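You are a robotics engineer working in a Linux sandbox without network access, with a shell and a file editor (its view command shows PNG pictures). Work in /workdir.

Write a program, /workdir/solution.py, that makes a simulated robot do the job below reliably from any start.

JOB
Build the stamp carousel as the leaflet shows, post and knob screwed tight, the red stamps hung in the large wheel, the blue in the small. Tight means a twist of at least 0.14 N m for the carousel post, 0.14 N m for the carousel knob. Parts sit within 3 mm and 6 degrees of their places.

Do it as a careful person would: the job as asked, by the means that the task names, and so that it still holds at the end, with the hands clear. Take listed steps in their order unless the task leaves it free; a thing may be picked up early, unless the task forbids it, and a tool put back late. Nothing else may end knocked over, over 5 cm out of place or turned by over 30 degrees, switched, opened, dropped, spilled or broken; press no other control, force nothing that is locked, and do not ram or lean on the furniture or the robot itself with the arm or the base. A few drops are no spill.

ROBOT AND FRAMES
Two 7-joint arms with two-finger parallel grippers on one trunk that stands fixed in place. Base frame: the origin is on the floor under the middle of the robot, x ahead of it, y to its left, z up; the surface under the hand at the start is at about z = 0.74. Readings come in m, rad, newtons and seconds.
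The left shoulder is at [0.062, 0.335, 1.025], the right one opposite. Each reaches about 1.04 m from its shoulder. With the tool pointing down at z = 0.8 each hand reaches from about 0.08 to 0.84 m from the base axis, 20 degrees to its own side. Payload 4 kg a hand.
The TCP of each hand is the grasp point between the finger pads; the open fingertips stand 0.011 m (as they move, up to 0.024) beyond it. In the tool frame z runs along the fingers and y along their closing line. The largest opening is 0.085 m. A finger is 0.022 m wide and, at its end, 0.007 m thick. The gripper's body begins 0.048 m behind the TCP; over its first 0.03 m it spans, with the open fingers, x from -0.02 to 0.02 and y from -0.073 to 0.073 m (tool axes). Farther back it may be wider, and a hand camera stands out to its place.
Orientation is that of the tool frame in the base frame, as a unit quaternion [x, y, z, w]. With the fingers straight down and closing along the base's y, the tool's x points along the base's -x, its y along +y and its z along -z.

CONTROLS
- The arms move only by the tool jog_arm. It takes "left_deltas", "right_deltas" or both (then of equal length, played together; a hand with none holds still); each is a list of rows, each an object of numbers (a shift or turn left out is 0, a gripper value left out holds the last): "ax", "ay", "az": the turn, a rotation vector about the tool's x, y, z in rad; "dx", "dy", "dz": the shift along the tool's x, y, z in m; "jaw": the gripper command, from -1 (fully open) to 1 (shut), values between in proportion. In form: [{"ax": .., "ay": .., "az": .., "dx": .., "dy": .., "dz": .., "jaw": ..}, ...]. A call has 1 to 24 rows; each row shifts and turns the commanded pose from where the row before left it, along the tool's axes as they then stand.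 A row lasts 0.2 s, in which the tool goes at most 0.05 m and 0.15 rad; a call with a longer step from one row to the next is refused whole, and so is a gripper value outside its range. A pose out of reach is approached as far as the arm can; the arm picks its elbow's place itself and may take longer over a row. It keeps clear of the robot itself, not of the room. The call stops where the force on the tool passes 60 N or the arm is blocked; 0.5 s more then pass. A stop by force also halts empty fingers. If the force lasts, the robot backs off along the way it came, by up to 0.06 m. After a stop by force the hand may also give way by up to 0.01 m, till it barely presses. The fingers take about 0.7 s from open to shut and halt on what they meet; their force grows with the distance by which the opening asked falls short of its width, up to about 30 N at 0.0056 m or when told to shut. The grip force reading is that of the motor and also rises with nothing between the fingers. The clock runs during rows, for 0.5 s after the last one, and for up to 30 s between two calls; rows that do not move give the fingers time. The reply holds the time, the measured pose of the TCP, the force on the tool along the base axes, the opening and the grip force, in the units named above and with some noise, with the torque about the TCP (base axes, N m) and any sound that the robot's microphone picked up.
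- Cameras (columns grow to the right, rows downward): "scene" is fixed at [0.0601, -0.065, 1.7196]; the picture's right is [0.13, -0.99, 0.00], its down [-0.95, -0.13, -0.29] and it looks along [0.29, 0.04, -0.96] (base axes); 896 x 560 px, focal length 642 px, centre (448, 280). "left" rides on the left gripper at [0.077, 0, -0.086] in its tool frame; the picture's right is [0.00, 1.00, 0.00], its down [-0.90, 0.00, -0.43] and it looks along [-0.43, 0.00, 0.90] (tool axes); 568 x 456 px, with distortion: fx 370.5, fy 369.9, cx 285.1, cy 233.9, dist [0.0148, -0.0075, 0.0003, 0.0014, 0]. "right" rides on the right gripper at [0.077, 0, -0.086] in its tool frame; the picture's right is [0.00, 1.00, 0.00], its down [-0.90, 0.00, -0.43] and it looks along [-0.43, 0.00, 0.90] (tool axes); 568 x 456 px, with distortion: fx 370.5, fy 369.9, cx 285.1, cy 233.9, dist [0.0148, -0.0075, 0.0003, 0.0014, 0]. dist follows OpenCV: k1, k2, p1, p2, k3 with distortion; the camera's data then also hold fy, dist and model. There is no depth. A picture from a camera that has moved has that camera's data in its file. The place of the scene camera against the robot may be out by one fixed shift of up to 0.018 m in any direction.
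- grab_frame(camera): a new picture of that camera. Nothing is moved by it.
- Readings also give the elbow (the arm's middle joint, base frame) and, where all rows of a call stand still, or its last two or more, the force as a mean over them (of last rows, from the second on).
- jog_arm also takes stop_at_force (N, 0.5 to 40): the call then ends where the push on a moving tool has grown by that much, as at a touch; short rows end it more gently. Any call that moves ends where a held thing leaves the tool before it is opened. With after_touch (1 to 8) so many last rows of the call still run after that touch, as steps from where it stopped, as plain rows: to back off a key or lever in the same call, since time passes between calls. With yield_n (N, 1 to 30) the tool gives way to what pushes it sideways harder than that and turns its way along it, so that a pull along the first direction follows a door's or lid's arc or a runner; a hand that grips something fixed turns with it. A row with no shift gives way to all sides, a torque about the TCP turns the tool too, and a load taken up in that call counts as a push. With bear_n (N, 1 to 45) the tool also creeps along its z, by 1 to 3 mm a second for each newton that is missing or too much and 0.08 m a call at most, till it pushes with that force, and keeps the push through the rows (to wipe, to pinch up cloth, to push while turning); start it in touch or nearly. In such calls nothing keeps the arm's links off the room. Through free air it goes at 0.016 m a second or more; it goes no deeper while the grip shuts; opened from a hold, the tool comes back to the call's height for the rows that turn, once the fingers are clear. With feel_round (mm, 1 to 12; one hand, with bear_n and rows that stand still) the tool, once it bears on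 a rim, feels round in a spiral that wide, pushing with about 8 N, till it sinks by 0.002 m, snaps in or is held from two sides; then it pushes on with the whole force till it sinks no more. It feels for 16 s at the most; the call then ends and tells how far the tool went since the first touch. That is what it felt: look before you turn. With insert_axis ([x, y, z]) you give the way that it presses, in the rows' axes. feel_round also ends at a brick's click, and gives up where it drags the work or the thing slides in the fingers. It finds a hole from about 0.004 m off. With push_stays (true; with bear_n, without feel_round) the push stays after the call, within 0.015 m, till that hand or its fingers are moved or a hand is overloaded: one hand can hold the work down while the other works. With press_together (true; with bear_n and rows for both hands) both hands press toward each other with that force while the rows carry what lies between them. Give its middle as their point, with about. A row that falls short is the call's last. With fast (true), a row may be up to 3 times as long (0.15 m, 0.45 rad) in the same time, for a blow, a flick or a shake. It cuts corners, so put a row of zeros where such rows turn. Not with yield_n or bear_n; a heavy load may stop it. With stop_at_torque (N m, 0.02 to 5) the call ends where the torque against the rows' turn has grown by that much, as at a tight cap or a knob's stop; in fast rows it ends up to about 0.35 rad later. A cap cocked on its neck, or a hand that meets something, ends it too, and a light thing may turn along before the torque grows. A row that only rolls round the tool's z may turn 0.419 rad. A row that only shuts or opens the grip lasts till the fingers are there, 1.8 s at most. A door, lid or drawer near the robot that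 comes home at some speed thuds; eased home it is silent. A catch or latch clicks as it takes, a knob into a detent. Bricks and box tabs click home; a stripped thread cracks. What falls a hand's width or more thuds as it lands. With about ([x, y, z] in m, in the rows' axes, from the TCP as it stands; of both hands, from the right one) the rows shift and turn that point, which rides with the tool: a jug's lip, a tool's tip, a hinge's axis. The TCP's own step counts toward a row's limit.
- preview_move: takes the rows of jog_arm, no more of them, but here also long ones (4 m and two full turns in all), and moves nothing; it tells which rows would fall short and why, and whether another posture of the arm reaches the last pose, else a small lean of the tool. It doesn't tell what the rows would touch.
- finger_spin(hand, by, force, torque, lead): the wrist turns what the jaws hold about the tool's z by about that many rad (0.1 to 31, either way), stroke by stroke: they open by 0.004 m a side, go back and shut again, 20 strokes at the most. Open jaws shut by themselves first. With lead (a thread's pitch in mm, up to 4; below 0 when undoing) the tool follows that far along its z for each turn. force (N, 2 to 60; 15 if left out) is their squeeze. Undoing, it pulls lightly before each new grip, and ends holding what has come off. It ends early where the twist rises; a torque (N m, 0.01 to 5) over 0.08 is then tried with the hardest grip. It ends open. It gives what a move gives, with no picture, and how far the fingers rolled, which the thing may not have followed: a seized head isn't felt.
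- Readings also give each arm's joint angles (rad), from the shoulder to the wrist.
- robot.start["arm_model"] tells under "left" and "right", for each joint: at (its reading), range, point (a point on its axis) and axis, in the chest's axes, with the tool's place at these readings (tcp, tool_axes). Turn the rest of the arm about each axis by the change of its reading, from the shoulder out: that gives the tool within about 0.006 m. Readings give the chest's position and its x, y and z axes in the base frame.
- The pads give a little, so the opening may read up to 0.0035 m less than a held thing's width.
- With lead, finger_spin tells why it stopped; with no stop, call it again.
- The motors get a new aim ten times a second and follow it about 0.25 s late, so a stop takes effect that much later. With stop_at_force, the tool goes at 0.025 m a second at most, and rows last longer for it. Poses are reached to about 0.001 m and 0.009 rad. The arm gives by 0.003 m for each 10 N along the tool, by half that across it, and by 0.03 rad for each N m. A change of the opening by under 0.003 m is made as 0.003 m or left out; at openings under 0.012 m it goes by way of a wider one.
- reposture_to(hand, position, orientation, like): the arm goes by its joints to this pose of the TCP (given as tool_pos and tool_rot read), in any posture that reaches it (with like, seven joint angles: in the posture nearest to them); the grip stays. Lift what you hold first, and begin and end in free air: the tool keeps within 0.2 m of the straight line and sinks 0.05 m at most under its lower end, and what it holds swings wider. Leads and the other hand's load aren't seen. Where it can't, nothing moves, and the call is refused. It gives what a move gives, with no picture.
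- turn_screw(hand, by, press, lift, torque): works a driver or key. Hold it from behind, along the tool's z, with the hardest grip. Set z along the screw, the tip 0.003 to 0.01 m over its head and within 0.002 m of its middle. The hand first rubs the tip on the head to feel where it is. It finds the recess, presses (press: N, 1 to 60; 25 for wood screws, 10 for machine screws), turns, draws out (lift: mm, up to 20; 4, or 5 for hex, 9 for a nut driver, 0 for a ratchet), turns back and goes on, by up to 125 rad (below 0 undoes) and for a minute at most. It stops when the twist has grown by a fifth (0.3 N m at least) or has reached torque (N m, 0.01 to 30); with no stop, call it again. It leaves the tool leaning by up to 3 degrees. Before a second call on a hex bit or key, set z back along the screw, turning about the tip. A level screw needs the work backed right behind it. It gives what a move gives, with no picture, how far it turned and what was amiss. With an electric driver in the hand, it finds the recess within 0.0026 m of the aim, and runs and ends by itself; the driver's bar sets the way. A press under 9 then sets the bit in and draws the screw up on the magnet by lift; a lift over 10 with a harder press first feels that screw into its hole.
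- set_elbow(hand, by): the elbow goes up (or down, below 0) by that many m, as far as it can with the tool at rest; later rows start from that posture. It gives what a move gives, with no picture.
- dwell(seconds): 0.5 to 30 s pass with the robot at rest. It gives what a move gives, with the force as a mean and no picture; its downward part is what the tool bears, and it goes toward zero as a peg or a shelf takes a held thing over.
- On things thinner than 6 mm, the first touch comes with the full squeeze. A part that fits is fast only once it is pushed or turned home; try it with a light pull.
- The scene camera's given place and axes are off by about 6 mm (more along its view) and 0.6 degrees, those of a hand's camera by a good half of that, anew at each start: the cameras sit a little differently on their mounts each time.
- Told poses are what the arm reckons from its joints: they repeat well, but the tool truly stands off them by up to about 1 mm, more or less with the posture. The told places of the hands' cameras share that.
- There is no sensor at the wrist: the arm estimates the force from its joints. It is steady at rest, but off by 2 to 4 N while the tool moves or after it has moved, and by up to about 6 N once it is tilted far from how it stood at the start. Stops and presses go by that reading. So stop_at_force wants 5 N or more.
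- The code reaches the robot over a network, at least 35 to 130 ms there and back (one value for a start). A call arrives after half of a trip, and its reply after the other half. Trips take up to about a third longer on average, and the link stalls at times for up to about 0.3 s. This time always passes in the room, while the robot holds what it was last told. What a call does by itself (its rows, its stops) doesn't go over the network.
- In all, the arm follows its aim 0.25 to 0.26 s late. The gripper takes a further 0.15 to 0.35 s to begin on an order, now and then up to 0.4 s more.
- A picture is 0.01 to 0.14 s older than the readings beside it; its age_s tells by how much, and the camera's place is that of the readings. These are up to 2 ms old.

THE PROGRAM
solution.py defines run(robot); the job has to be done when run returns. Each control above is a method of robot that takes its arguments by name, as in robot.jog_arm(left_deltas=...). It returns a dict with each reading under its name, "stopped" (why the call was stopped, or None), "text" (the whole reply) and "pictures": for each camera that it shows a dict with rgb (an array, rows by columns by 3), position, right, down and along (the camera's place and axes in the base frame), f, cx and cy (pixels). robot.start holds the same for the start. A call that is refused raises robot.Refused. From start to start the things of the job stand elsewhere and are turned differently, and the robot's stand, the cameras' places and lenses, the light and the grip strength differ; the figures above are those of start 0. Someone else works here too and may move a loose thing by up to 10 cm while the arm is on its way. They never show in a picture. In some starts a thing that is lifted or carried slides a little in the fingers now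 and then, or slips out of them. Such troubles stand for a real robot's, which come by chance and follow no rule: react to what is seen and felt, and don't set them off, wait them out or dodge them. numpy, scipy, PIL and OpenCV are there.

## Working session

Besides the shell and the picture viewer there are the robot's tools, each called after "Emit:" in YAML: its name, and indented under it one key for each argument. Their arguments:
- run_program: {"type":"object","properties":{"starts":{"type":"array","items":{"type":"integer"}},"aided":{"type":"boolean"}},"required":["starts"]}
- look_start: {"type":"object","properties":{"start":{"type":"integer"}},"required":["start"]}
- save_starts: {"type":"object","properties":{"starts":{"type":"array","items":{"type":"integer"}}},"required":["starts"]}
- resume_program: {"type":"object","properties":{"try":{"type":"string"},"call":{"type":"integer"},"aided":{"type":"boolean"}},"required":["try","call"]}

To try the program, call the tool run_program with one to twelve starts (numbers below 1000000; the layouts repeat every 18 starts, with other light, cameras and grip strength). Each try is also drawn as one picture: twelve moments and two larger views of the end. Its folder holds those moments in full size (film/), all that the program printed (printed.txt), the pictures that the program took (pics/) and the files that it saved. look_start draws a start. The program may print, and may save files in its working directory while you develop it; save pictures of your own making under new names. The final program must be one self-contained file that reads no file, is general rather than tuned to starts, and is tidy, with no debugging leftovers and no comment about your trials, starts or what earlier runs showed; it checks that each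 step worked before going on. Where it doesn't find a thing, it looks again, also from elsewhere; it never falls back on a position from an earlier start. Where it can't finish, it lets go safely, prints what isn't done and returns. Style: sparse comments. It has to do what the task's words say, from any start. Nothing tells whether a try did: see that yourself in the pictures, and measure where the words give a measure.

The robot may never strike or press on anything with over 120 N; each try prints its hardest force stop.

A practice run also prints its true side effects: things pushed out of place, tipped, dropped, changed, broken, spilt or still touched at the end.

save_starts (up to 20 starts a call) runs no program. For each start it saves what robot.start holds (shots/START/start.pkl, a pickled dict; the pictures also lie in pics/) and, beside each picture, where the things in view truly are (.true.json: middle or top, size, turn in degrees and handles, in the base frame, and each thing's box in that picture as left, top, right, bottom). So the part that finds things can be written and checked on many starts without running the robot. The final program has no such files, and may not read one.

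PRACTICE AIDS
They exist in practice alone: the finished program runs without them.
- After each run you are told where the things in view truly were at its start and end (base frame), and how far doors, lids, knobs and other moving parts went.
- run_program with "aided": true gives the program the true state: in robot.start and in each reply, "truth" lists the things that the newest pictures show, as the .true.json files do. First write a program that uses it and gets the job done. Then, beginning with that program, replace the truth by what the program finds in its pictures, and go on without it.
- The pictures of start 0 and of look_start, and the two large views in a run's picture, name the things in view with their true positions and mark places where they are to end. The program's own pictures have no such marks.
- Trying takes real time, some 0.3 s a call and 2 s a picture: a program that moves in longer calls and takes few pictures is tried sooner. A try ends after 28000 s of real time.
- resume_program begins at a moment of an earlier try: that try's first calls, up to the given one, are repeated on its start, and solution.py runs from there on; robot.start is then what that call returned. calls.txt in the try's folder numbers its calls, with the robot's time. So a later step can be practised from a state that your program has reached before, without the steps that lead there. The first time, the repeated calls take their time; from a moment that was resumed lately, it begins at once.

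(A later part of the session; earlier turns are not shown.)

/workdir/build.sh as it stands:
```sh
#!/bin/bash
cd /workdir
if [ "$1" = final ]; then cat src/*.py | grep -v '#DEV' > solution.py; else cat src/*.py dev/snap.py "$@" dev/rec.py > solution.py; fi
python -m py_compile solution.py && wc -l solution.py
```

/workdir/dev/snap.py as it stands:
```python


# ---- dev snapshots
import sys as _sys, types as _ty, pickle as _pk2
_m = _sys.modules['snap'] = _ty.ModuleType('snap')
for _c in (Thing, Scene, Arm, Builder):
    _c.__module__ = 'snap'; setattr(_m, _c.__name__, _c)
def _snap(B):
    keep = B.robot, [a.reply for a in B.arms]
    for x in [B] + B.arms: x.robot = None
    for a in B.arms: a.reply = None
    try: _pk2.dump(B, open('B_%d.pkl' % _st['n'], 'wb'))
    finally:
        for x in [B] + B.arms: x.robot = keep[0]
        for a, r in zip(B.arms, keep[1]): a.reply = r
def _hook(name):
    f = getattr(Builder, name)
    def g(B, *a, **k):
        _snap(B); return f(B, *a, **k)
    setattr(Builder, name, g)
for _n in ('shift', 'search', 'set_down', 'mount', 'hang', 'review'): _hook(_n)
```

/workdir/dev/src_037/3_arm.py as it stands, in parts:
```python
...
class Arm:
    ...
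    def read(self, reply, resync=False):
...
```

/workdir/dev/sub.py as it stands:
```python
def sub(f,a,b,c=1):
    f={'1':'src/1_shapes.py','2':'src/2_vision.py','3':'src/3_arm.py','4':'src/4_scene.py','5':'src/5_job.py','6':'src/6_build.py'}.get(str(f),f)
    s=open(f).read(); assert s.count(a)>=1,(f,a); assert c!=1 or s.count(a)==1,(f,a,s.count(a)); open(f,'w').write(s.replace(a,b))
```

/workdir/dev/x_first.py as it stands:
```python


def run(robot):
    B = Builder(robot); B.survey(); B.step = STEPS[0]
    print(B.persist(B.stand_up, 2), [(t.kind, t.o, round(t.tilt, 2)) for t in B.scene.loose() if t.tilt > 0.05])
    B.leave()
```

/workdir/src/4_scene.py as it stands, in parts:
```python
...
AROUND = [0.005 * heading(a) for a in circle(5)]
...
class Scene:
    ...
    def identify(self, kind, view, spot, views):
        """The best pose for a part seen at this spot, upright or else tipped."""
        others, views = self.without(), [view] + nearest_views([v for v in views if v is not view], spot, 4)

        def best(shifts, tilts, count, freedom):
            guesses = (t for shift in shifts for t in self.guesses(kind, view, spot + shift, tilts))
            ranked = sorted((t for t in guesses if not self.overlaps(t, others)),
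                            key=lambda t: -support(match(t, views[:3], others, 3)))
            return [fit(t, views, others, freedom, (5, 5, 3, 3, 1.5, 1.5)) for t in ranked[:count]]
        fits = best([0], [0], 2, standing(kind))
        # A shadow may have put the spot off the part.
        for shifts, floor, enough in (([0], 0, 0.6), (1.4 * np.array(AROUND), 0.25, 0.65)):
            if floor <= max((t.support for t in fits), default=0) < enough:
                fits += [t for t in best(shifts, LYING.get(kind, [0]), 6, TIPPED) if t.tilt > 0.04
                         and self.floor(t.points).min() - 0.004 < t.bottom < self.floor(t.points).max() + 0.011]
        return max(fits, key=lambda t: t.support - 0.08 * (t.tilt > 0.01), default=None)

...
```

```bash
cd /workdir && sed -n 257,527p src/5_job.py
```

```text
    def sight(self, arm, thing, leeway):
        """Checks in a new picture that the part and its neighbours are still there; returns how far it has shifted."""
        before, views = thing.mark, [arm.look()]
        seen = refit(thing, views, self.scene.without(thing), AROUND)
        log('   sight', (seen.mark - before) * 1000, round(seen.support, 2), round(seen.shown, 2)) #DEV
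        if seen.support < 0.38 and seen.shown <= 0.1:
            return np.zeros(5)
        if seen.support < 0.38:
            self.scene.forget(thing)
            raise Mishap('the %s is not where it was' % NAMES[thing.kind])
        thing.o, thing.R = seen.o, seen.R
        if not self.scene.refresh(views) or apart(seen.mark, before) > leeway:
            raise Mishap('things have moved')
        return np.r_[seen.mark - before, 0, 0]

    def close_on(self, arm, thing, pose, width):
        if not arm.creep(level(pose, arm.pose[2]), pose):
            self.scene.forget(thing)
            raise Mishap('the fingers met something on the way down')
        self.sight(arm, thing, 0.004 if thing.tilt < 0.25 else 0.007)
        arm.grip(0)
        if abs(arm.opening - width) > 0.004:
            log('   grip', arm.opening) #DEV
            arm.grip(width + PLAY)
            self.scene.forget(thing)
            raise Mishap('the %s was not gripped' % NAMES[thing.kind])
        # The pads centre the part and square its axis.
        hold = thing.seen_from(arm.p, arm.R)
        hold.shift(np.r_[0, -hold.mark[1], 0, np.cross(hold.axis, unit(hold.axis * [1, 0, 1]))], hold.mark)
        arm.take(thing, hold)
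        arm.taken_at, arm.taken_from, arm.gripped = arm.pose, thing.bottom, arm.opening
        seen = fit(thing, [arm.look()], self.scene.without(thing), slack(xy=0.001), (3, 2, 1))
        log('   grip', arm.opening, hold.o * 1000, (seen.o - thing.o) @ arm.R * 1000, round(seen.support, 2)) #DEV
        if seen.support > 0.4:
            arm.take(thing, seen.seen_from(arm.p, arm.R))

    def measure_hold(self, arm):
        """Measures how the part sits in the fingers: as before, slid down or turned. Gives the view if it was seen."""
        thing, view, (x, y, _), still, pads = arm.held, arm.look(), arm.R.T, np.zeros(3), arm.p + arm.R @ PAD

        def attempt(doubt, slid, turned, along, across, tilt):
            start = copy.copy(thing)
            start.shift(np.r_[-slid * MM * UP, still], pads)
            start.shift(np.r_[still, turned * y], pads)
            freedom = np.array([np.r_[across * MM * x, still], np.r_[0.4 * MM * y, still],
                                np.r_[along * MM * UP, still], np.r_[still, tilt * y],
                                np.r_[still, 0.03 * thing.axis * (thing.kind in WHEELS)]]).T
            seen = fit(start, [view], self.scene.without(thing), freedom, (4, 2, 1), pads)
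            return seen.support - doubt, seen
        fits = [attempt(0, 0, 0, 0, 0.3, 0)] + [attempt(0.07, slid, 0, 3, 0.2, 0) for slid in range(0, 16, 5)]
        fits += [attempt(0.14, slid, 0, 3, 1, 0.06) for slid in (0, 5)]
        if fits[0][0] < 0.4 and max(f[0] for f in fits) < 0.55:
            fits += [attempt(0.07, slid, 0, 3, 0.2, 0) for slid in range(20, 46, 5)]
            fits += [attempt(0.14 + 0.015 * abs(k), slid, 0.15 * k, 3, 1, 0.08)
                     for slid in range(0, 40, 6) for k in range(-8, 9)]
        seen = max(fits, key=lambda f: f[0])[1]
        hold = seen.seen_from(arm.p, arm.R)
        log('   hold', (hold.o - arm.hold.o) * 1000, round(lean(hold) - lean(arm.hold), 3), np.array([f[1].support for f in fits[:7]] + [seen.support]).round(2), round(seen.shown, 2)) #DEV
        if seen.support > 0.42:
            arm.take(thing, hold)
            return view
        arm.jog([arm.pose] * 3)  # notices if it is gone
        return None

    def check_hold(self, arm, tilt):
        """Makes sure that the held part is upright within that tilt; gives the view."""
        view = self.measure_hold(arm)
        if view is None or arm.held.tilt > tilt:
            raise Mishap('the %s sits askew in the fingers' % NAMES[arm.held.kind])
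        return view

    def lift(self, arm):
        thing, before = arm.held, arm.hold.mark
        upright = thing.tilt < 0.25
        if not arm.move(raised(arm.pose, 0.03), stride=0.01):
            raise Mishap('the %s could not be lifted' % NAMES[thing.kind])
        self.check_hold(arm, 0.25 if upright else np.pi)
        if upright and np.linalg.norm(arm.hold.mark - before) > 0.005:
            raise Mishap('the %s slid in the fingers' % NAMES[thing.kind])

    def release(self, arm):
        """Opens the fingers and lifts them clear of the part."""
        thing, arm.held = arm.held, None
        arm.grip(arm.opening + PLAY - 0.002)
        arm.move(level(arm.pose, max(arm.pose[2] + 0.04, thing.top + 0.02 + TIP)), stride=0.015)

    def openness(self, spot, size, cylinders):
        """The room round a part of that size at the spot."""
        ring = np.r_[spot[:2], self.scene.floor(spot)] + arc(size / MM + 10, 10, circle(24))[:, :3]
        return min(apart(spot, self.scene.base.o) - KEEP_CLEAR - size + 0.01, self.scene.gap(ring, cylinders))

    def landings(self, arm, tilt, taker, margin):
        """Yields poses with that much room which put the held part on the mat at that tool tilt, the handiest first."""
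        scene, hold, options, axes = self.scene, arm.hold, [], frame([0, 0, 0, 0, tilt])
        model = Thing(hold.kind, axes @ hold.o, axes @ hold.R)
        middle, size = footprint(model)
        height, cylinders, upright = middle[2] - model.bottom, solids(scene.without(arm.held)), model.tilt < 0.25
        for cell in itertools.product(np.arange(-0.12, 0.13, 0.02), np.arange(-0.26, 0.27, 0.02), [0]):
            spot = scene.mat.place(np.array(cell))
            spare, awkward = apart(spot, scene.base.o) - KEEP_CLEAR - size, taker.stretch(np.r_[spot + 0.08 * UP, 0, 0])
            if (scene.inset(spot) < min(size, 0.04) + margin or (upright and spare < 2 * margin) or awkward > 0.9
                    or scene.gap(spot[None] + 0.005 * UP, cylinders) < min(hold.radius + margin, 0.03)):
                continue
            cost = 2 * apart(spot, arm.pose) + awkward ** 2 - 30 * self.openness(spot, size, cylinders)
            cost += 8 * max(0.0, -cell[0] - 0.03)  # away from the table's edge
            for yaw in yaws_like(0, np.pi / 6):
                pose = scene.off_floor(pose_at(spot + height * UP, middle @ axes, yaw, tilt))
                if arm.strain(pose) < 0.9:
                    options.append((cost + 0.15 * abs(yaw - arm.pose[3]) + arm.strain(pose) ** 2, pose))
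        for _, pose in sorted(options, key=lambda o: o[0]):
            mark = pose[:3] + frame(pose) @ hold.mark
            again = scene.off_floor(pose_at(mark, PAD, pose[3], 0.8 * np.sign(model.axis[0])))
            if (self.room(pose, 0.04, hold, [arm.held]) > margin
                    and (upright or (arm.strain(again) < 0.9 and self.room(again, 0.04, ignore=[arm.held]) > margin))):
                yield pose

    def tilts_to_rest(self, hold):
        """The tool tilts that stand the held part up, unless it is held by its foot, or else lay it on its side."""
        upright = [lean(hold)] * bool((hold.mark - PAD) @ hold.axis < 0.02)
        sides = [lean(hold) + k * np.radians(LYING[hold.kind][0]) for k in (-1, 1) if hold.kind in LYING]
        return [tilt for tilt in upright + sorted(wrap(np.array(sides)), key=abs) if abs(tilt) < 1.0]

    def set_down(self, arm, taker=None):
        """Puts the held part on a free spot that the taker reaches, upright if it can be, or else back where it was."""
        thing = arm.held
        spots = [itertools.islice(self.landings(arm, tilt, taker or arm, margin), 10)
                 for tilt in self.tilts_to_rest(arm.hold) for margin in (0.01, 0.005)]
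        pose = next((p for p in itertools.chain(*spots, [arm.taken_at])
                     if self.travel(arm, raised(p, 0.03), then=[p])), None)
        if pose is None:
            raise Mishap('there is no free spot for the %s' % NAMES[thing.kind])
        spot, upright = thing.o, thing.tilt < 0.25
        self.measure_hold(arm)
        if upright and thing.tilt > 0.02:
            arm.move(pose_at(spot, arm.hold.o, pose[3], np.clip(lean(arm.hold), pose[4] - 0.25, pose[4] + 0.25)))
        self.let_down(arm)

    def let_down(self, arm):
        """Lowers the held part onto what is under it and lets go."""
        thing, scene = arm.held, self.scene
        rest = scene.off_floor(raised(arm.pose, scene.floor(thing.o) - thing.bottom))
        if arm.creep(raised(rest, 0.004)):
            arm.creep(rest, stride=0.0015)
        log('set down', thing.kind, arm.side, arm.pose, thing.o, np.degrees(thing.tilt)) #DEV
        self.release(arm)
        thing.R = spin(thing.yaw) if thing.tilt < 0.25 else thing.R
        ground = arm.taken_from if apart(arm.pose, arm.taken_at) < 0.004 else scene.floor(thing.o)
        thing.o = thing.o + (ground - thing.bottom) * UP
        self.sight(arm, thing, 0.015)

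    def lies_free(self, thing):
        """Whether nothing of the carousel is above the part."""
        roofs = solids([t for t in self.scene.things if not t.loose and t.bottom > thing.bottom + 0.02])
        return all(self.scene.gap(thing.points + up * UP, roofs) > MM
                   for up in np.arange(0.01, 0.1, 0.006) if thing.top + up > 0.78)

    def pinches(self, arm, thing):
        """Yields the reachable ways to get the fingers either side of a part, however it lies: pose and width."""
        heights, yaws = CYLINDERS[thing.kind][:, 1:].mean(1), yaws_like(bearing(thing.axis), np.pi / 8)
        for height, yaw, tilt in itertools.product(heights, yaws, (0, 0.2, -0.4, 0.4, 0.7, 1.0, 1.2)):
            # A thin part needs the pads' lowest corner.
            pad = [-0.009 * np.sign(tilt), 0, TIP - 0.002] if thing.kind == 'washer' else PAD
            pose = self.scene.off_floor(pose_at(thing.at(height), pad, yaw, tilt))
            x, y, z = thing.seen_from(pose[:3], frame(pose)).points.T
            y = y[(abs(x) < 0.013) & (z < TIP + 0.002)]
            if len(y) > 5 and np.ptp(y) < 0.085 - PLAY and arm.strain(pose) < 1:
                yield pose + np.r_[frame(pose)[:, 1] * (y.min() + y.max()) / 2, 0, 0], np.ptp(y)

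    def way_out(self, thing, pose, opening):
        """The best clear path, if any, that takes a pinched part into the open: up, across, down, and the hand away."""
        scene, hold, cylinders = self.scene, thing.seen_from(pose[:3], frame(pose)), solids(self.scene.without(thing))
        middle, size = footprint(thing)
        spots = [middle + length * heading(angle) for length in np.arange(0.04, 0.2, 0.03) for angle in circle(16)]
        spots.sort(key=lambda p: apart(p, middle) - 6 * self.openness(p, size, cylinders)
                   - 3 * min(scene.inset(p), 0.04))
        for spot, up in itertools.product(spots[:12], (0.003, 0.025, 0.075)):
            end = pose + np.r_[spot - middle + (scene.floor(spot) - scene.floor(middle)) * UP, 0, 0]
            path = [raised(pose, up), level(end, pose[2] + up), end, backed(end, 0.07)]
            # At first it may touch its neighbours.
            poses = between(raised(pose, min(up, 0.025)), path[up < 0.03:], 0.008, 1)
            if all(gap > MM for gap in scene.gaps(poses, opening, hold, [thing], -0.004)):
        return None

    def drag(self, thing):
        """Pinches a part wherever there is room and draws it into the open; tells whether a hand got at it."""
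        options = []
        for arm in self.arms:
            for (pose, width), play in itertools.product(self.pinches(arm, thing), (PLAY, 0.007)):
                room = self.room(pose, width + play, ignore=[thing], way=-frame(pose)[:, 2])
                cost = abs(pose[4]) + arm.strain(pose) + self.tries(pose) - 200 * (play + min(room, 0.006))
                cost += thing.lying * abs(wrap(pose[3] - bearing(thing.axis), np.pi / 2))
                if room > MM:
                    options.append((cost, arm, pose, width + play))
        for _, arm, pose, opening in sorted(options, key=lambda o: o[0])[:30]:
            path = self.way_out(thing, pose, opening)
            if path is not None and self.travel(arm, backed(pose, 0.07), then=[pose, *path], opening=opening):
                log('drag', thing.kind, arm.side, pose, opening, path[1] - pose) #DEV
                self.tried.append(pose)
                seen = refit(thing, [arm.look()], self.scene.without(thing), AROUND)
                shift = np.r_[seen.mark - thing.mark, 0, 0] * (seen.support > 0.45)  # the wheel may hide it
                if arm.creep(arm.pose + shift, pose + shift):
                    arm.grip(0)
                    arm.creep(*path[:2] + shift)
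                    arm.creep(level(arm.pose, path[2][2]))
                    arm.grip(opening + 0.003)
                    thing.o = thing.o + (arm.pose - pose)[:3]
                arm.creep(backed(arm.pose, 0.07))
                self.scene.forget(thing)
                self.search()
                return True
        return False

    def shift(self, thing, taker=None):
        """Moves a part to a free spot, upright or ready to be stood up; tells whether a hand got at it."""
        thing = self.inspect(thing) if thing.tilt > 0.25 else thing
        tilts = np.arange(-5, 6) * 0.2 if thing.lying else (0,) if thing.kind == 'washer' else (0, 0.3, -0.3, 0.6, -0.6)
        options = []
        for arm in self.arms if self.lies_free(thing) else []:
            for pose, width in self.grasps(arm, thing, tilts):
                hold = thing.seen_from(pose[:3], frame(pose))
                rests = self.tilts_to_rest(hold)
                if rests:
                    cost = 2 * max(abs(pose[4]), abs(rests[0])) + 3 * (rests[0] != lean(hold)) + arm.strain(pose) ** 2
                    cost += 0.1 * abs(pose[3] - arm.pose[3]) + 0.3 * (arm is not self.arm)
                    options.append((cost, arm, pose, width))
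        arm = self.pick(thing, options)
        if arm is None:
            return self.drag(thing)
        self.lift(arm)
        self.set_down(arm, taker)
        return True

    def move_aside(self, thing, taker=None):
        """Moves the part, or else one that hems it in."""
        near = sorted((t for t in self.scene.loose() if apart(t.mark, thing.mark) < 0.1),
                      key=lambda t: apart(t.mark, thing.mark))
        if not any(self.shift(t, taker) for t in near if t in self.scene.things):
            raise Mishap('no hand can get at the %s' % NAMES[thing.kind])

    def fetch(self, arm, thing, yaw, tilt=0.0):
        """Grips an upright part from above, or else makes that possible; tells whether it is held."""
        options = [(abs(pose[3] - yaw) + abs(pose[3] - arm.pose[3]) + 3 * arm.strain(pose) ** 2, arm, pose, width)
                   for pose, width in self.grasps(arm, thing, [tilt])]
        if thing.tilt < 0.25 and self.pick(thing, options):
            return True
        self.move_aside(thing, arm)
        return False

    def recover(self):
        """Brings the working hand back to a safe, empty state."""
        arm = self.arm
        if arm.dropped:
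            self.scene.forget(arm.held)
            arm.held = None
        elif arm.held and self.measure_hold(arm) and arm.held.tilt < 0.05 and apart(arm.pose, arm.taken_at) < 0.003:
            self.let_down(arm)
        elif arm.pose[2] < 1.08:
            arm.creep(arm.drawn_in(raised(arm.pose, 0.06)))
        if arm.held:
            self.set_down(arm)

    def leave(self):
        for _ in range(3):
            with contextlib.suppress(Mishap, self.robot.Refused):
                if self.arm.held:
                    self.recover()
                self.park(self.arm)
                self.park(self.other(self.arm))
                return
```

```bash
cd /workdir && cat src/6_build.py
```

```text
# ---------------------------------------------------------------- the carousel

# The leaflet's steps: a part with the heights (mm) of its seat and of the spindle's tip, or stamps with their wheel.
STEPS = [('washer', 80, 120), ('large', 85, 120), ('red', 'large'), ('post', 108, 120),
         ('washer', 184, 222), ('small', 189, 222), ('blue', 'small'), ('knob', 211, 222)]
STAMPS = {'large': 'red', 'small': 'blue'}
HANG = 0.039  # of a stamp's underside below its wheel's
TURNS = {'post': 4, 'knob': 6}  # from the first touch of the threads to the seat
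STROKE = 3.0  # rad
# Torques in N m, with room for the error of the arm's estimate; the lesser ones serve only where the fingers slip.
SNUG, TIGHT = 0.2, (0.3, 0.24, 0.18)


class Builder(Hands):
    def __init__(self, robot):
        super().__init__(robot)
        self.stack, self.hung, self.doubtful, self.step, self.troubled = [], {}, set(), STEPS[0], False

    def slot(self, wheel, k):
        """Its direction, and the place of the stamp that hangs in it."""
        _, pitch, slots = WHEELS[wheel.kind]
        angle = wheel.yaw + 2 * np.pi * k / slots
        return angle, wheel.o + pitch * MM * heading(angle) - HANG * UP

    def drift(self, wheel):
        """How far the wheel is turned from the leaflet's picture, in which two slots lie along the mat."""
        return wrap(wheel.yaw - self.scene.mat.yaw - np.pi / 2, 2 * np.pi / WHEELS[wheel.kind][2])

    def follow_wheels(self):
        for (wheel, k), stamp in self.hung.items():
            stamp.o = self.slot(wheel, k)[1]

    def track(self, thing, views, shifts=(), least=0.4):
        """Measures the carousel by one of its parts, a wheel's turn also by its stamps; tells whether it was seen."""
        laden, stamps = copy.copy(thing), [stamp for (wheel, _), stamp in self.hung.items() if wheel is thing]
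        laden.riders = [stamp.seen_from(thing.o, thing.R) for stamp in stamps]
        seen = refit(laden, views, self.scene.without(thing, *stamps), shifts)
        log('   track', thing.kind, (seen.o - thing.o)[:2] * 1000, round(np.degrees(seen.yaw), 1), round(seen.support, 2), round(seen.shown, 2)) #DEV
        if seen.support < least or seen.shown < (0.12 if thing.kind in WHEELS else 0.3):
            return False
        thing.R = seen.R
        seen = fit(Thing(thing.kind, seen.o, seen.R), views, self.scene.without(thing), slack(xy=0.001), (2, 1.2))
        for part in [self.scene.base] + self.stack:
            part.o = np.r_[seen.o[:2], part.o[2]]
        self.follow_wheels()
        return True

    def find_spindle(self, views):
        return any(self.track(t, views) for t in self.stack[::-1] + [self.scene.base] if t.kind != 'washer')

    def examine(self, views, least):
        """Also follows the carousel, checks its slots, and finds a part that was left on the spindle."""
        scene, wheels = self.scene, [t for t in self.stack if t.kind in WHEELS]
        self.hung = {slot: stamp for slot, stamp in self.hung.items() if stamp in scene.things}
        for thing in wheels or [scene.base]:
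            near = nearest_views(views, thing.mark, 4)
            if not self.track(thing, near):
                spots = sorted((s for view in near for s in round_spots(view, thing.kind, thing.o[2])),
                               key=lambda s: -s[0])
                self.track(thing, near, [p - thing.o for _, p in spots[:3]], 0.55)
        for wheel, k in ((wheel, k) for wheel in wheels for k in range(WHEELS[wheel.kind][2])):
            angle, place = self.slot(wheel, k)
            stamp = self.hung.get((wheel, k)) or Thing(STAMPS[wheel.kind], place)
            seen = refit(stamp, nearest_views(views, stamp.mark, 4), scene.without(stamp),
                         np.outer([0.005, 0.01], heading(angle)))
            log('   slot', wheel.kind, k, (wheel, k) in self.hung, (seen.o - stamp.o)[:2] * 1000, round(seen.support, 2), round(seen.shown, 2)) #DEV
            if stamp in scene.things and seen.shown > 0.5 and seen.support < 0.25:
                scene.forget(self.hung.pop((wheel, k)))
            elif stamp not in scene.things and seen.support > least and scene.missing(stamp.kind):
                stamp.loose, self.hung[wheel, k] = False, stamp
                scene.things.append(stamp)
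            if stamp in scene.things and seen.support > least and apart(seen.o, place) > 0.0025:
                self.doubtful.add((wheel, k))
        super().examine(views, least)
        kind, *heights = self.step
        if len(heights) == 2 and scene.missing(kind):
            places = [scene.base.at(z * MM) for z in range(heights[0], heights[1] + 2, 4)]
            fits = [fit(Thing(kind, p), nearest_views(views, p, 4), scene.without(), slack(xy=0.001, z=0.002), (3, 1.5))
                    for p in places]
            if kind in WHEELS:
                fits = [refit(t, nearest_views(views, t.o, 4), scene.without()) for t in fits]
            best = max(fits, key=lambda t: t.support)
            log('   on the spindle?', kind, best.o, best.support) #DEV
            scene.things += [best] * bool(best.support > least)

    def on_spindle(self, thing):
        return apart(thing.o, self.scene.base.o) < 0.005 and thing.tilt < 0.25

    def clear_ground(self):
        """Moves one part that stands too near the spindle; tells whether there was one."""
        near = [t for t in self.scene.loose() if t.kind != 'large' and not self.on_spindle(t)
                and np.hypot(*(t.points - self.scene.base.o)[:, :2].T).min() < KEEP_CLEAR]
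        if near:
            self.move_aside(near[0])
        return bool(near)

    def stand_up(self):
        """Sees to one tipped part, while there is most room; tells whether none was left that can be got at."""
        return not any(self.shift(t) for t in self.scene.loose() if t.tilt > 0.25 and t in self.scene.things)

    def available(self, kind):
        if not self.scene.loose(kind):
            self.search()
        if not self.scene.loose(kind):
            raise Unfinished('a %s cannot be found' % NAMES[kind])
        return self.scene.loose(kind)

    def handiness(self, arm, thing):
        """Lower is better; over 1 the arm cannot take the part where it is."""
        stretch = arm.stretch(np.r_[thing.mark + 0.02 * UP, 0, 0])
        return 2.0 if stretch > 0.98 else 0.6 * stretch + 0.3 * (arm is not self.arm)

    def mount(self, kind, seat, tip):
        """Makes one attempt to put a part on the spindle; tells whether it is on."""
        scene = self.scene
        seat, tip = scene.base.o[2] + seat * MM, scene.base.o[2] + tip * MM
        above = np.r_[scene.base.o[:2], tip + 0.06, 0, 0]
        arm, thing = min(itertools.product(self.arms, self.available(kind)), key=lambda o: self.handiness(*o)
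                         + 3 * (o[0].stretch(above) > 0.98) + (o[1].tilt > 0.25) - 2 * self.on_spindle(o[1]))
        yaw = bearing(scene.base.o - arm.shoulder) + arm.sign * (2.6 if kind in TURNS else 1.6)
        if kind in WHEELS and not self.on_spindle(thing) and self.travel(arm, above + [0, 0, 0, yaw, 0]):
            if not self.find_spindle([arm.look()]):  # now, as the wheel will hide it
                raise Mishap('the carousel is not where it was')
        if not self.fetch(arm, thing, yaw):
            return False
        if not self.on_spindle(thing):
            self.lift(arm)
            self.line_up(arm, seat, tip, yaw)
        self.thread(arm, seat + TURNS.get(kind, 0) * PITCH * MM, tip)
        if kind in TURNS:
            self.screw(arm, seat)
        thing.o, thing.R = np.r_[scene.base.o[:2], seat], spin(thing.yaw)
        self.release(arm)
        seen = refit(thing, [arm.look()], scene.without(thing))
        log('   mounted', (seen.o - thing.o) * 1000, round(seen.support, 2), round(seen.shown, 2)) #DEV
        if seen.support < 0.3:
            scene.forget(thing)
            raise Mishap('the %s is not on its seat' % NAMES[kind])
        thing.R, thing.loose = seen.R, False
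        self.stack.append(thing)
        return True

    def line_up(self, arm, seat, tip, easy):
        """Brings the held part just over the spindle's tip, at about the easy yaw."""
        thing, base = arm.held, self.scene.base

        def over(z, yaw):
            return pose_at(np.r_[base.o[:2], z], arm.hold.o, yaw, lean(arm.hold))
        yaws = yaws_like(easy, 0.5)
        if thing.kind in WHEELS:
            yaws = yaws_like(arm.pose[3] - self.drift(thing), 2 * np.pi / WHEELS[thing.kind][2])
        for yaw in sorted(yaws, key=lambda a: abs(a - easy))[:5]:
            if self.travel(arm, over(tip + 0.02, yaw), then=[over(seat, yaw)]):
                break
        else:
            raise Mishap('the %s hand does not reach the spindle' % arm.side)
        view = self.check_hold(arm, 0.05 if thing.kind in TURNS else 0.15)
        if thing.kind not in WHEELS and not self.find_spindle([view]):
            raise Mishap('the carousel is not where it was')
        arm.settle(over(tip + 0.004, yaw))
        log('mount', thing.kind, arm.side, arm.pose, 'off', (thing.o - base.o)[:2] * 1000) #DEV

    def thread(self, arm, rest, tip):
        """Lowers the held part over the spindle till it rests at that height, feeling round where it catches."""
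        thing = arm.held
        leeway = 0.003 if thing.kind in TURNS else 0.012  # a loose fit slides down the rest by itself

        def lower(z, stride):
            return thing.o[2] < z or arm.creep(raised(arm.pose, z - thing.o[2]), stride=stride)
        for _ in range(3):
            lower(max(rest, tip - 0.016), 0.001) and lower(rest + 0.003, 0.003) and lower(rest - 0.0015, 0.001)
            if thing.o[2] > rest + leeway and thing.kind in TURNS:
                self.measure_hold(arm)
            log('   lowered', (thing.o[2] - rest) * 1000, arm.reply[arm.side + '_force']) #DEV
            if thing.o[2] > rest + leeway:
                arm.feel(3 if thing.o[2] > tip - 0.004 else 2)
            if thing.o[2] < rest + 0.003 or (thing.o[2] < rest + leeway and not lower(rest, 0.002)):
                return
        raise Mishap('the %s does not go down the spindle' % NAMES[thing.kind])

    def screw(self, arm, seat):
        """Screws the part down, and checks by the turns it took that the twist comes from its seat."""
        thing, (tips, width), needed = arm.held, MM * np.array(GRIPS[arm.held.kind]), TURNS[arm.held.kind]
        turns = max(0.0, needed - (thing.o[2] + MM - seat) / (PITCH * MM))  # it may have been left part way down
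        # Strokes keep to the middle of the wrist's range; near its ends the elbow swings and the hand strays.
        end = bearing(arm.wrist(arm.pose)) + arm.sign * np.pi - STROKE / 2
        start = np.r_[thing.mark, end + STROKE, 0]
        while turns < needed + 3:
            rolled, snug = arm.twist(float(np.clip(arm.pose[3] - end, 0.5, STROKE)), SNUG)
            turns += max(rolled / (2 * np.pi), 0.1)
            arm.move(level(start, seat + max(needed - turns, 0) * PITCH * MM + tips + TIP))
            if snug and turns < needed / 2:
                for _ in range(3):
                    if arm.opening > width + 0.003:
                        arm.twist(-4 * np.pi, 1.0)
                break
            if (snug or turns > needed + 1) and any(arm.twist(0.5, torque, force=60)[1] for torque in TIGHT):
                return
        if arm.opening > width + 0.003:
            self.release(arm)
            self.scene.forget(thing)
        raise Mishap('the thread of the %s did not take' % NAMES[thing.kind])

    def hanging_poses(self, arm, wheel, k, hold):
        """The ways into a slot, best first: a cost, and the poses beside the rim, in the slot and at rest."""
        angle, place = self.slot(wheel, k)
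        beside = place + (wheel.radius + hold.radius + 0.01 - apart(place, wheel.o)) * heading(angle)
        ways = []
        for swing, cost in ((0, 0), (0.45, 0.5), (-0.45, 0.5), (np.pi, 1.5), (np.pi - 0.45, 2), (np.pi + 0.45, 2)):
            for yaw in yaws_like(angle + swing, 2 * np.pi):
                way = [pose_at(point + up * UP, hold.o, yaw, lean(hold))
                       for point, up in ((beside, 0.013), (place, 0.013), (place, 0.0005))]
                strain = max(map(arm.strain, way))
                if strain < 1:
                    ways.append((cost + 2 * strain ** 4 + self.tries(way[0]), way))
        return sorted(ways, key=lambda w: w[0])

    def ways_in(self, arm, wheel, k):
        """The best ways into a slot for a stamp that is yet to be taken, also leaning: cost, poses and hold."""
        kind, ways = STAMPS[wheel.kind], []
        for tilt in (0, -0.2, 0.2):
            axes = frame([0, 0, 0, 0, tilt])
            hold = Thing(kind, [0, 0, TIP] - GRIPS[kind][0] * MM * axes[2], axes.T)
            ways += [(cost + 6 * abs(tilt), way, hold) for cost, way in self.hanging_poses(arm, wheel, k, hold)]
        return sorted(ways, key=lambda w: w[0])[:4]

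    def in_the_way(self, poses, hold):
        return [t for t in self.scene.loose()
                if min(self.scene.gaps(poses, 0.032, hold, self.scene.without(t))) < 0.005]

    def hang(self, kind, wheel):
        """Makes one attempt to hang a stamp; tells whether the wheel was full."""
        scene, wheel = self.scene, next(t for t in self.stack if t.kind == wheel)
        for k in [k for w, k in self.doubtful if w is wheel]:
            self.revisit(wheel, k)
        empty = [k for k in range(WHEELS[wheel.kind][2]) if (wheel, k) not in self.hung]
        if not empty:
            return True
        stamps, choices = self.available(kind), []

        def far(arm, point):
            return np.linalg.norm(point - self.other(arm).shoulder) - np.linalg.norm(point - arm.shoulder)
        for arm, k in itertools.product(self.arms, empty):
            for cost, way, hold in self.ways_in(arm, wheel, k):
                obstacles = self.in_the_way(way, hold)
                for stamp in stamps:
                    others = [t for t in obstacles if t is not stamp]
                    trouble = 3 * (self.handiness(arm, stamp) > 1) + (stamp.tilt > 0.25) + 2 * len(others) + 0.5 * cost
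                    # Each hand begins with the stamps and slots that the other one reaches worst.
                    order = 0.3 * (arm is not self.arm) - far(arm, stamp.o) - far(arm, way[1][:3])
                    choices.append((trouble + order, arm, k, way[0], stamp, others))
        if not choices:
            raise Unfinished('a slot of the %s is out of reach' % NAMES[wheel.kind])
        _, arm, k, planned, stamp, others = min(choices, key=lambda c: c[0])
        if others:
            self.move_aside(others[0])
        if others or not self.fetch(arm, stamp, *planned[3:]):
            return False
        self.lift(arm)
        for k, way in ((j, way) for j in sorted(empty, key=lambda j: j != k)
                       for _, way in self.hanging_poses(arm, wheel, j, arm.hold)):
            if min(scene.gaps(way, 0.032, arm.hold, [stamp, wheel])) > 0.002 and self.travel(arm, way[0], then=way[1:]):
                self.tried.append(way[0])
                self.insert(arm, wheel, k)
                self.check_slot(arm, wheel, k)
                return False
        self.tried.append(planned)
        raise Mishap('no free slot can be reached')

    def insert(self, arm, wheel, k):
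        """Slides the held stamp into the slot beside it, turns the wheel back by it if need be, and lets it down."""
        stamp, view, yaw = arm.held, self.check_hold(arm, 0.12), arm.pose[3]
        in_view = np.cos(yaw - self.slot(wheel, k)[0]) > 0  # else the fingers hide the wheel
        if in_view and not self.track(wheel, [view]):
            raise Mishap('the carousel is not where it was')
        ways, place = [way for _, way in self.hanging_poses(arm, wheel, k, arm.hold)], self.slot(wheel, k)[1]
        beside, inside, rest = min(ways or [[arm.pose] * 3], key=lambda way: abs(way[0][3] - yaw))
        if arm.creep(beside, inside) and apart(stamp.o, place) < 0.005:
            wheel.R = spin(wheel.yaw - np.clip(self.drift(wheel), -0.06, 0.06))
            self.follow_wheels()
            shift, place = np.r_[self.slot(wheel, k)[1] - place, 0, 0], self.slot(wheel, k)[1]
            log('   steer', shift[:2] * 1000) #DEV
            arm.creep(inside + shift, rest + shift, stride=0.003)
        if stamp.o[2] > place[2] + 0.003:
            self.measure_hold(arm)
        log('hang', stamp.kind, k, arm.side, arm.pose, 'off', (stamp.o - place) * 1000, arm.reply[arm.side + '_force']) #DEV
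        if stamp.o[2] > place[2] + 0.003 or stamp.tilt > 0.12:
            arm.move(level(arm.pose, inside[2]), beside, stride=0.01)
            raise Mishap('the stamp did not go into the slot')
        self.release(arm)
        stamp.o, stamp.R, stamp.loose, self.hung[wheel, k] = place, np.eye(3), False, stamp

    def check_slot(self, arm, wheel, k):
        """Looks at the hung stamp under the hand, and sets it right if it is off its place."""
        for _ in range(3):
            stamp, views = self.hung.pop((wheel, k)), [arm.look()]
            self.track(wheel, views)
            angle, place = self.slot(wheel, k)
            stamp.o, self.hung[wheel, k] = place, stamp
            seen = refit(stamp, views, self.scene.without(stamp), AROUND + [0.01 * heading(angle)])
            log('   hung', (seen.o - stamp.o) * 1000, round(seen.support, 2), round(seen.shown, 2)) #DEV
            if seen.support < 0.35:
                self.scene.forget(stamp)
                raise Mishap('the stamp did not stay in its slot')
            if apart(seen.o, place) < 0.0025:
                return
            stamp.o, (tips, width) = seen.o, MM * np.array(GRIPS[stamp.kind])
            self.close_on(arm, stamp, pose_at(stamp.at(tips + 0.002), [0, 0, TIP], *arm.pose[3:]), width)
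            rest = pose_at(place, arm.hold.o, arm.pose[3], lean(arm.hold))
            arm.creep(raised(arm.pose, 0.004), raised(rest, 0.004), rest, stride=0.003)
            self.release(arm)
        print('A %s may be off its place.' % NAMES[stamp.kind])

    def revisit(self, wheel, k):
        self.doubtful.remove((wheel, k))
        ways = sorted(((cost, arm, way[2]) for arm in self.arms for cost, way, _ in self.ways_in(arm, wheel, k)),
                      key=lambda w: w[0])
        for _, arm, rest in ways:
            if (wheel, k) in self.hung and self.travel(arm, raised(rest, 0.04), then=[rest], opening=0.034):
                return self.check_slot(arm, wheel, k)

    def persist(self, attempt, patience):
        """Repeats the attempt, recovering from so many mishaps, till it says that it is done; tells whether it did."""
        for _ in range(60):
            try:
                if self.troubled:
                    self.recover()
                    self.search()
                    self.troubled = False
                if attempt():
                    return True
            except (Mishap, self.robot.Refused) as mishap:
                print('Trouble: %s.' % mishap)
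                self.troubled, patience = True, patience - 1
                if patience < 0:
                    break
        return False

    def do(self, step):
        self.step = step
        self.persist(self.stand_up, 2)
        attempt = self.hang if len(step) == 2 else self.mount
        if not self.persist(lambda: not self.clear_ground() and attempt(*step), 12):
            raise Unfinished('the %s could not be put in place' % NAMES[step[0]])

    def review(self):
        """Looks the carousel over and hangs again any stamp that has come out."""
        self.examine(self.views_over(self.arm, SURVEY[3:]), 0.56)
        for step in STEPS:
            if len(step) == 2:
                self.do(step)


def run(robot):
    builder = Builder(robot)
    to_do = [(NAMES[step[0]] + 's' * (len(step) == 2), functools.partial(builder.do, step)) for step in STEPS]
    to_do = [('finding the parts', builder.survey)] + to_do + [('the last check', builder.review)]
    try:
        while to_do:
            to_do[0][1]()
            del to_do[0]
        print('The carousel is built.')
    except (Unfinished, Mishap, robot.Refused) as reason:
        print('Stopped: %s. Not done: %s.' % (reason, ', '.join(name for name, _ in to_do)))
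    builder.leave()
```

```bash
cd /workdir && python - <<'E'
exec(open('dev/sub.py').read())
sub(4,'''        for shifts, floor, enough in (([0], 0, 0.6), (1.4 * np.array(AROUND), 0.25, 0.65)):
            if floor <= max((t.support for t in fits), default=0) < enough:''','''        for shifts, promising, enough in (([0], 0, 0.6), (1.4 * np.array(AROUND), 0.25, 0.65)):
            if promising <= max((t.support for t in fits), default=0) < enough:''')
E
./build.sh dev/x_first.py; cat dev/t_det.py | head -60
```

```text
1777 solution.py
exec(open('dev/lib.py').read())
exec(''.join(open(f).read() for f in sorted(glob.glob('src/[1-4]*.py'))))
VERB='-v' in sys.argv
_p=print
if not VERB: print=lambda *a,**k:None
for d in [a for a in sys.argv[1:] if a!='-v']:
    R=records(d); n=int(d.split('start')[1])
    class rb: start=R[0][2]
    arms={s:Arm(rb,s) for s in('left','right')}; views=[]
    for nm,k,r in R[1:]:
        if nm=='grab_frame': views.append(View(r['pictures'][k['camera']],arms[k['camera']]))
        elif 'left_tool_pos' in r:
            for a in arms.values(): a.read(r)
    views=views[:17]
    t0=time.time()
    s,p=max(round_spots(views[0],'base',.749),key=lambda s:s[0])
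    S=Scene(Thing('base',np.r_[p[:2],.749]))
    own={a:[v for v in views if v.arm is a] for a in arms.values()}
    for a in own: calibrate(a,own[a],[S.base,S.mat],(14,10,6,3)); print(a.eye*1000,S.base.o,S.mat.o)
    sc=S.find_leaflet(views)
    S.detect(views); t1=time.time()
    for lv in(0,):
      for a in own: calibrate(a,own[a],[S.mat]+[t for t in S.things],(3,2)); print(a.eye*1000,S.base.o*1000,(S.mat.o-S.base.o)*1000,S.mat.yaw)
    T=truth0(n); errs=[]; bad=[]; sup={}
    for t in S.loose():
        c=t.at(CYLINDERS[t.kind][:,2].max()/2); tr=min([x for x in T if kind_of(x)==t.kind],key=lambda x:np.linalg.norm(c-x['centre']))
        e=(c-tr['centre'])*1000; errs.append(e); sup.setdefault(t.kind,[]).append(t.support)
        if np.linalg.norm(e)>3 or tr['tilt'] or t.tilt>.01: bad.append((t.kind,str(e.round(1)),round(np.degrees(t.tilt)),tr['tilt'],round(float(t.support),2)))
    _p(d,'t',round(t1-t0,1),round(time.time()-t1,1),'missing',[k for k in PARTS if S.missing(k)],'lvl',round(S.mat.o[2]*1000,1),'leaf',round(sc,2),S.leaflet[0]-S.base.o,round(np.degrees(np.arctan2(S.leaflet[1][1,0],S.leaflet[1][0,0]))),'rms',np.std(errs,0).round(1),' '.join(f'{k}{min(v):.2f}' for k,v in sup.items()),*bad)
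    pickle.dump(([(v.rgb,v.C,v.R) for v in views],[(t.kind,t.o,t.R) for t in S.things],{a.side:a.eye for a in own}),open(d+'/det.pkl','wb'))
```

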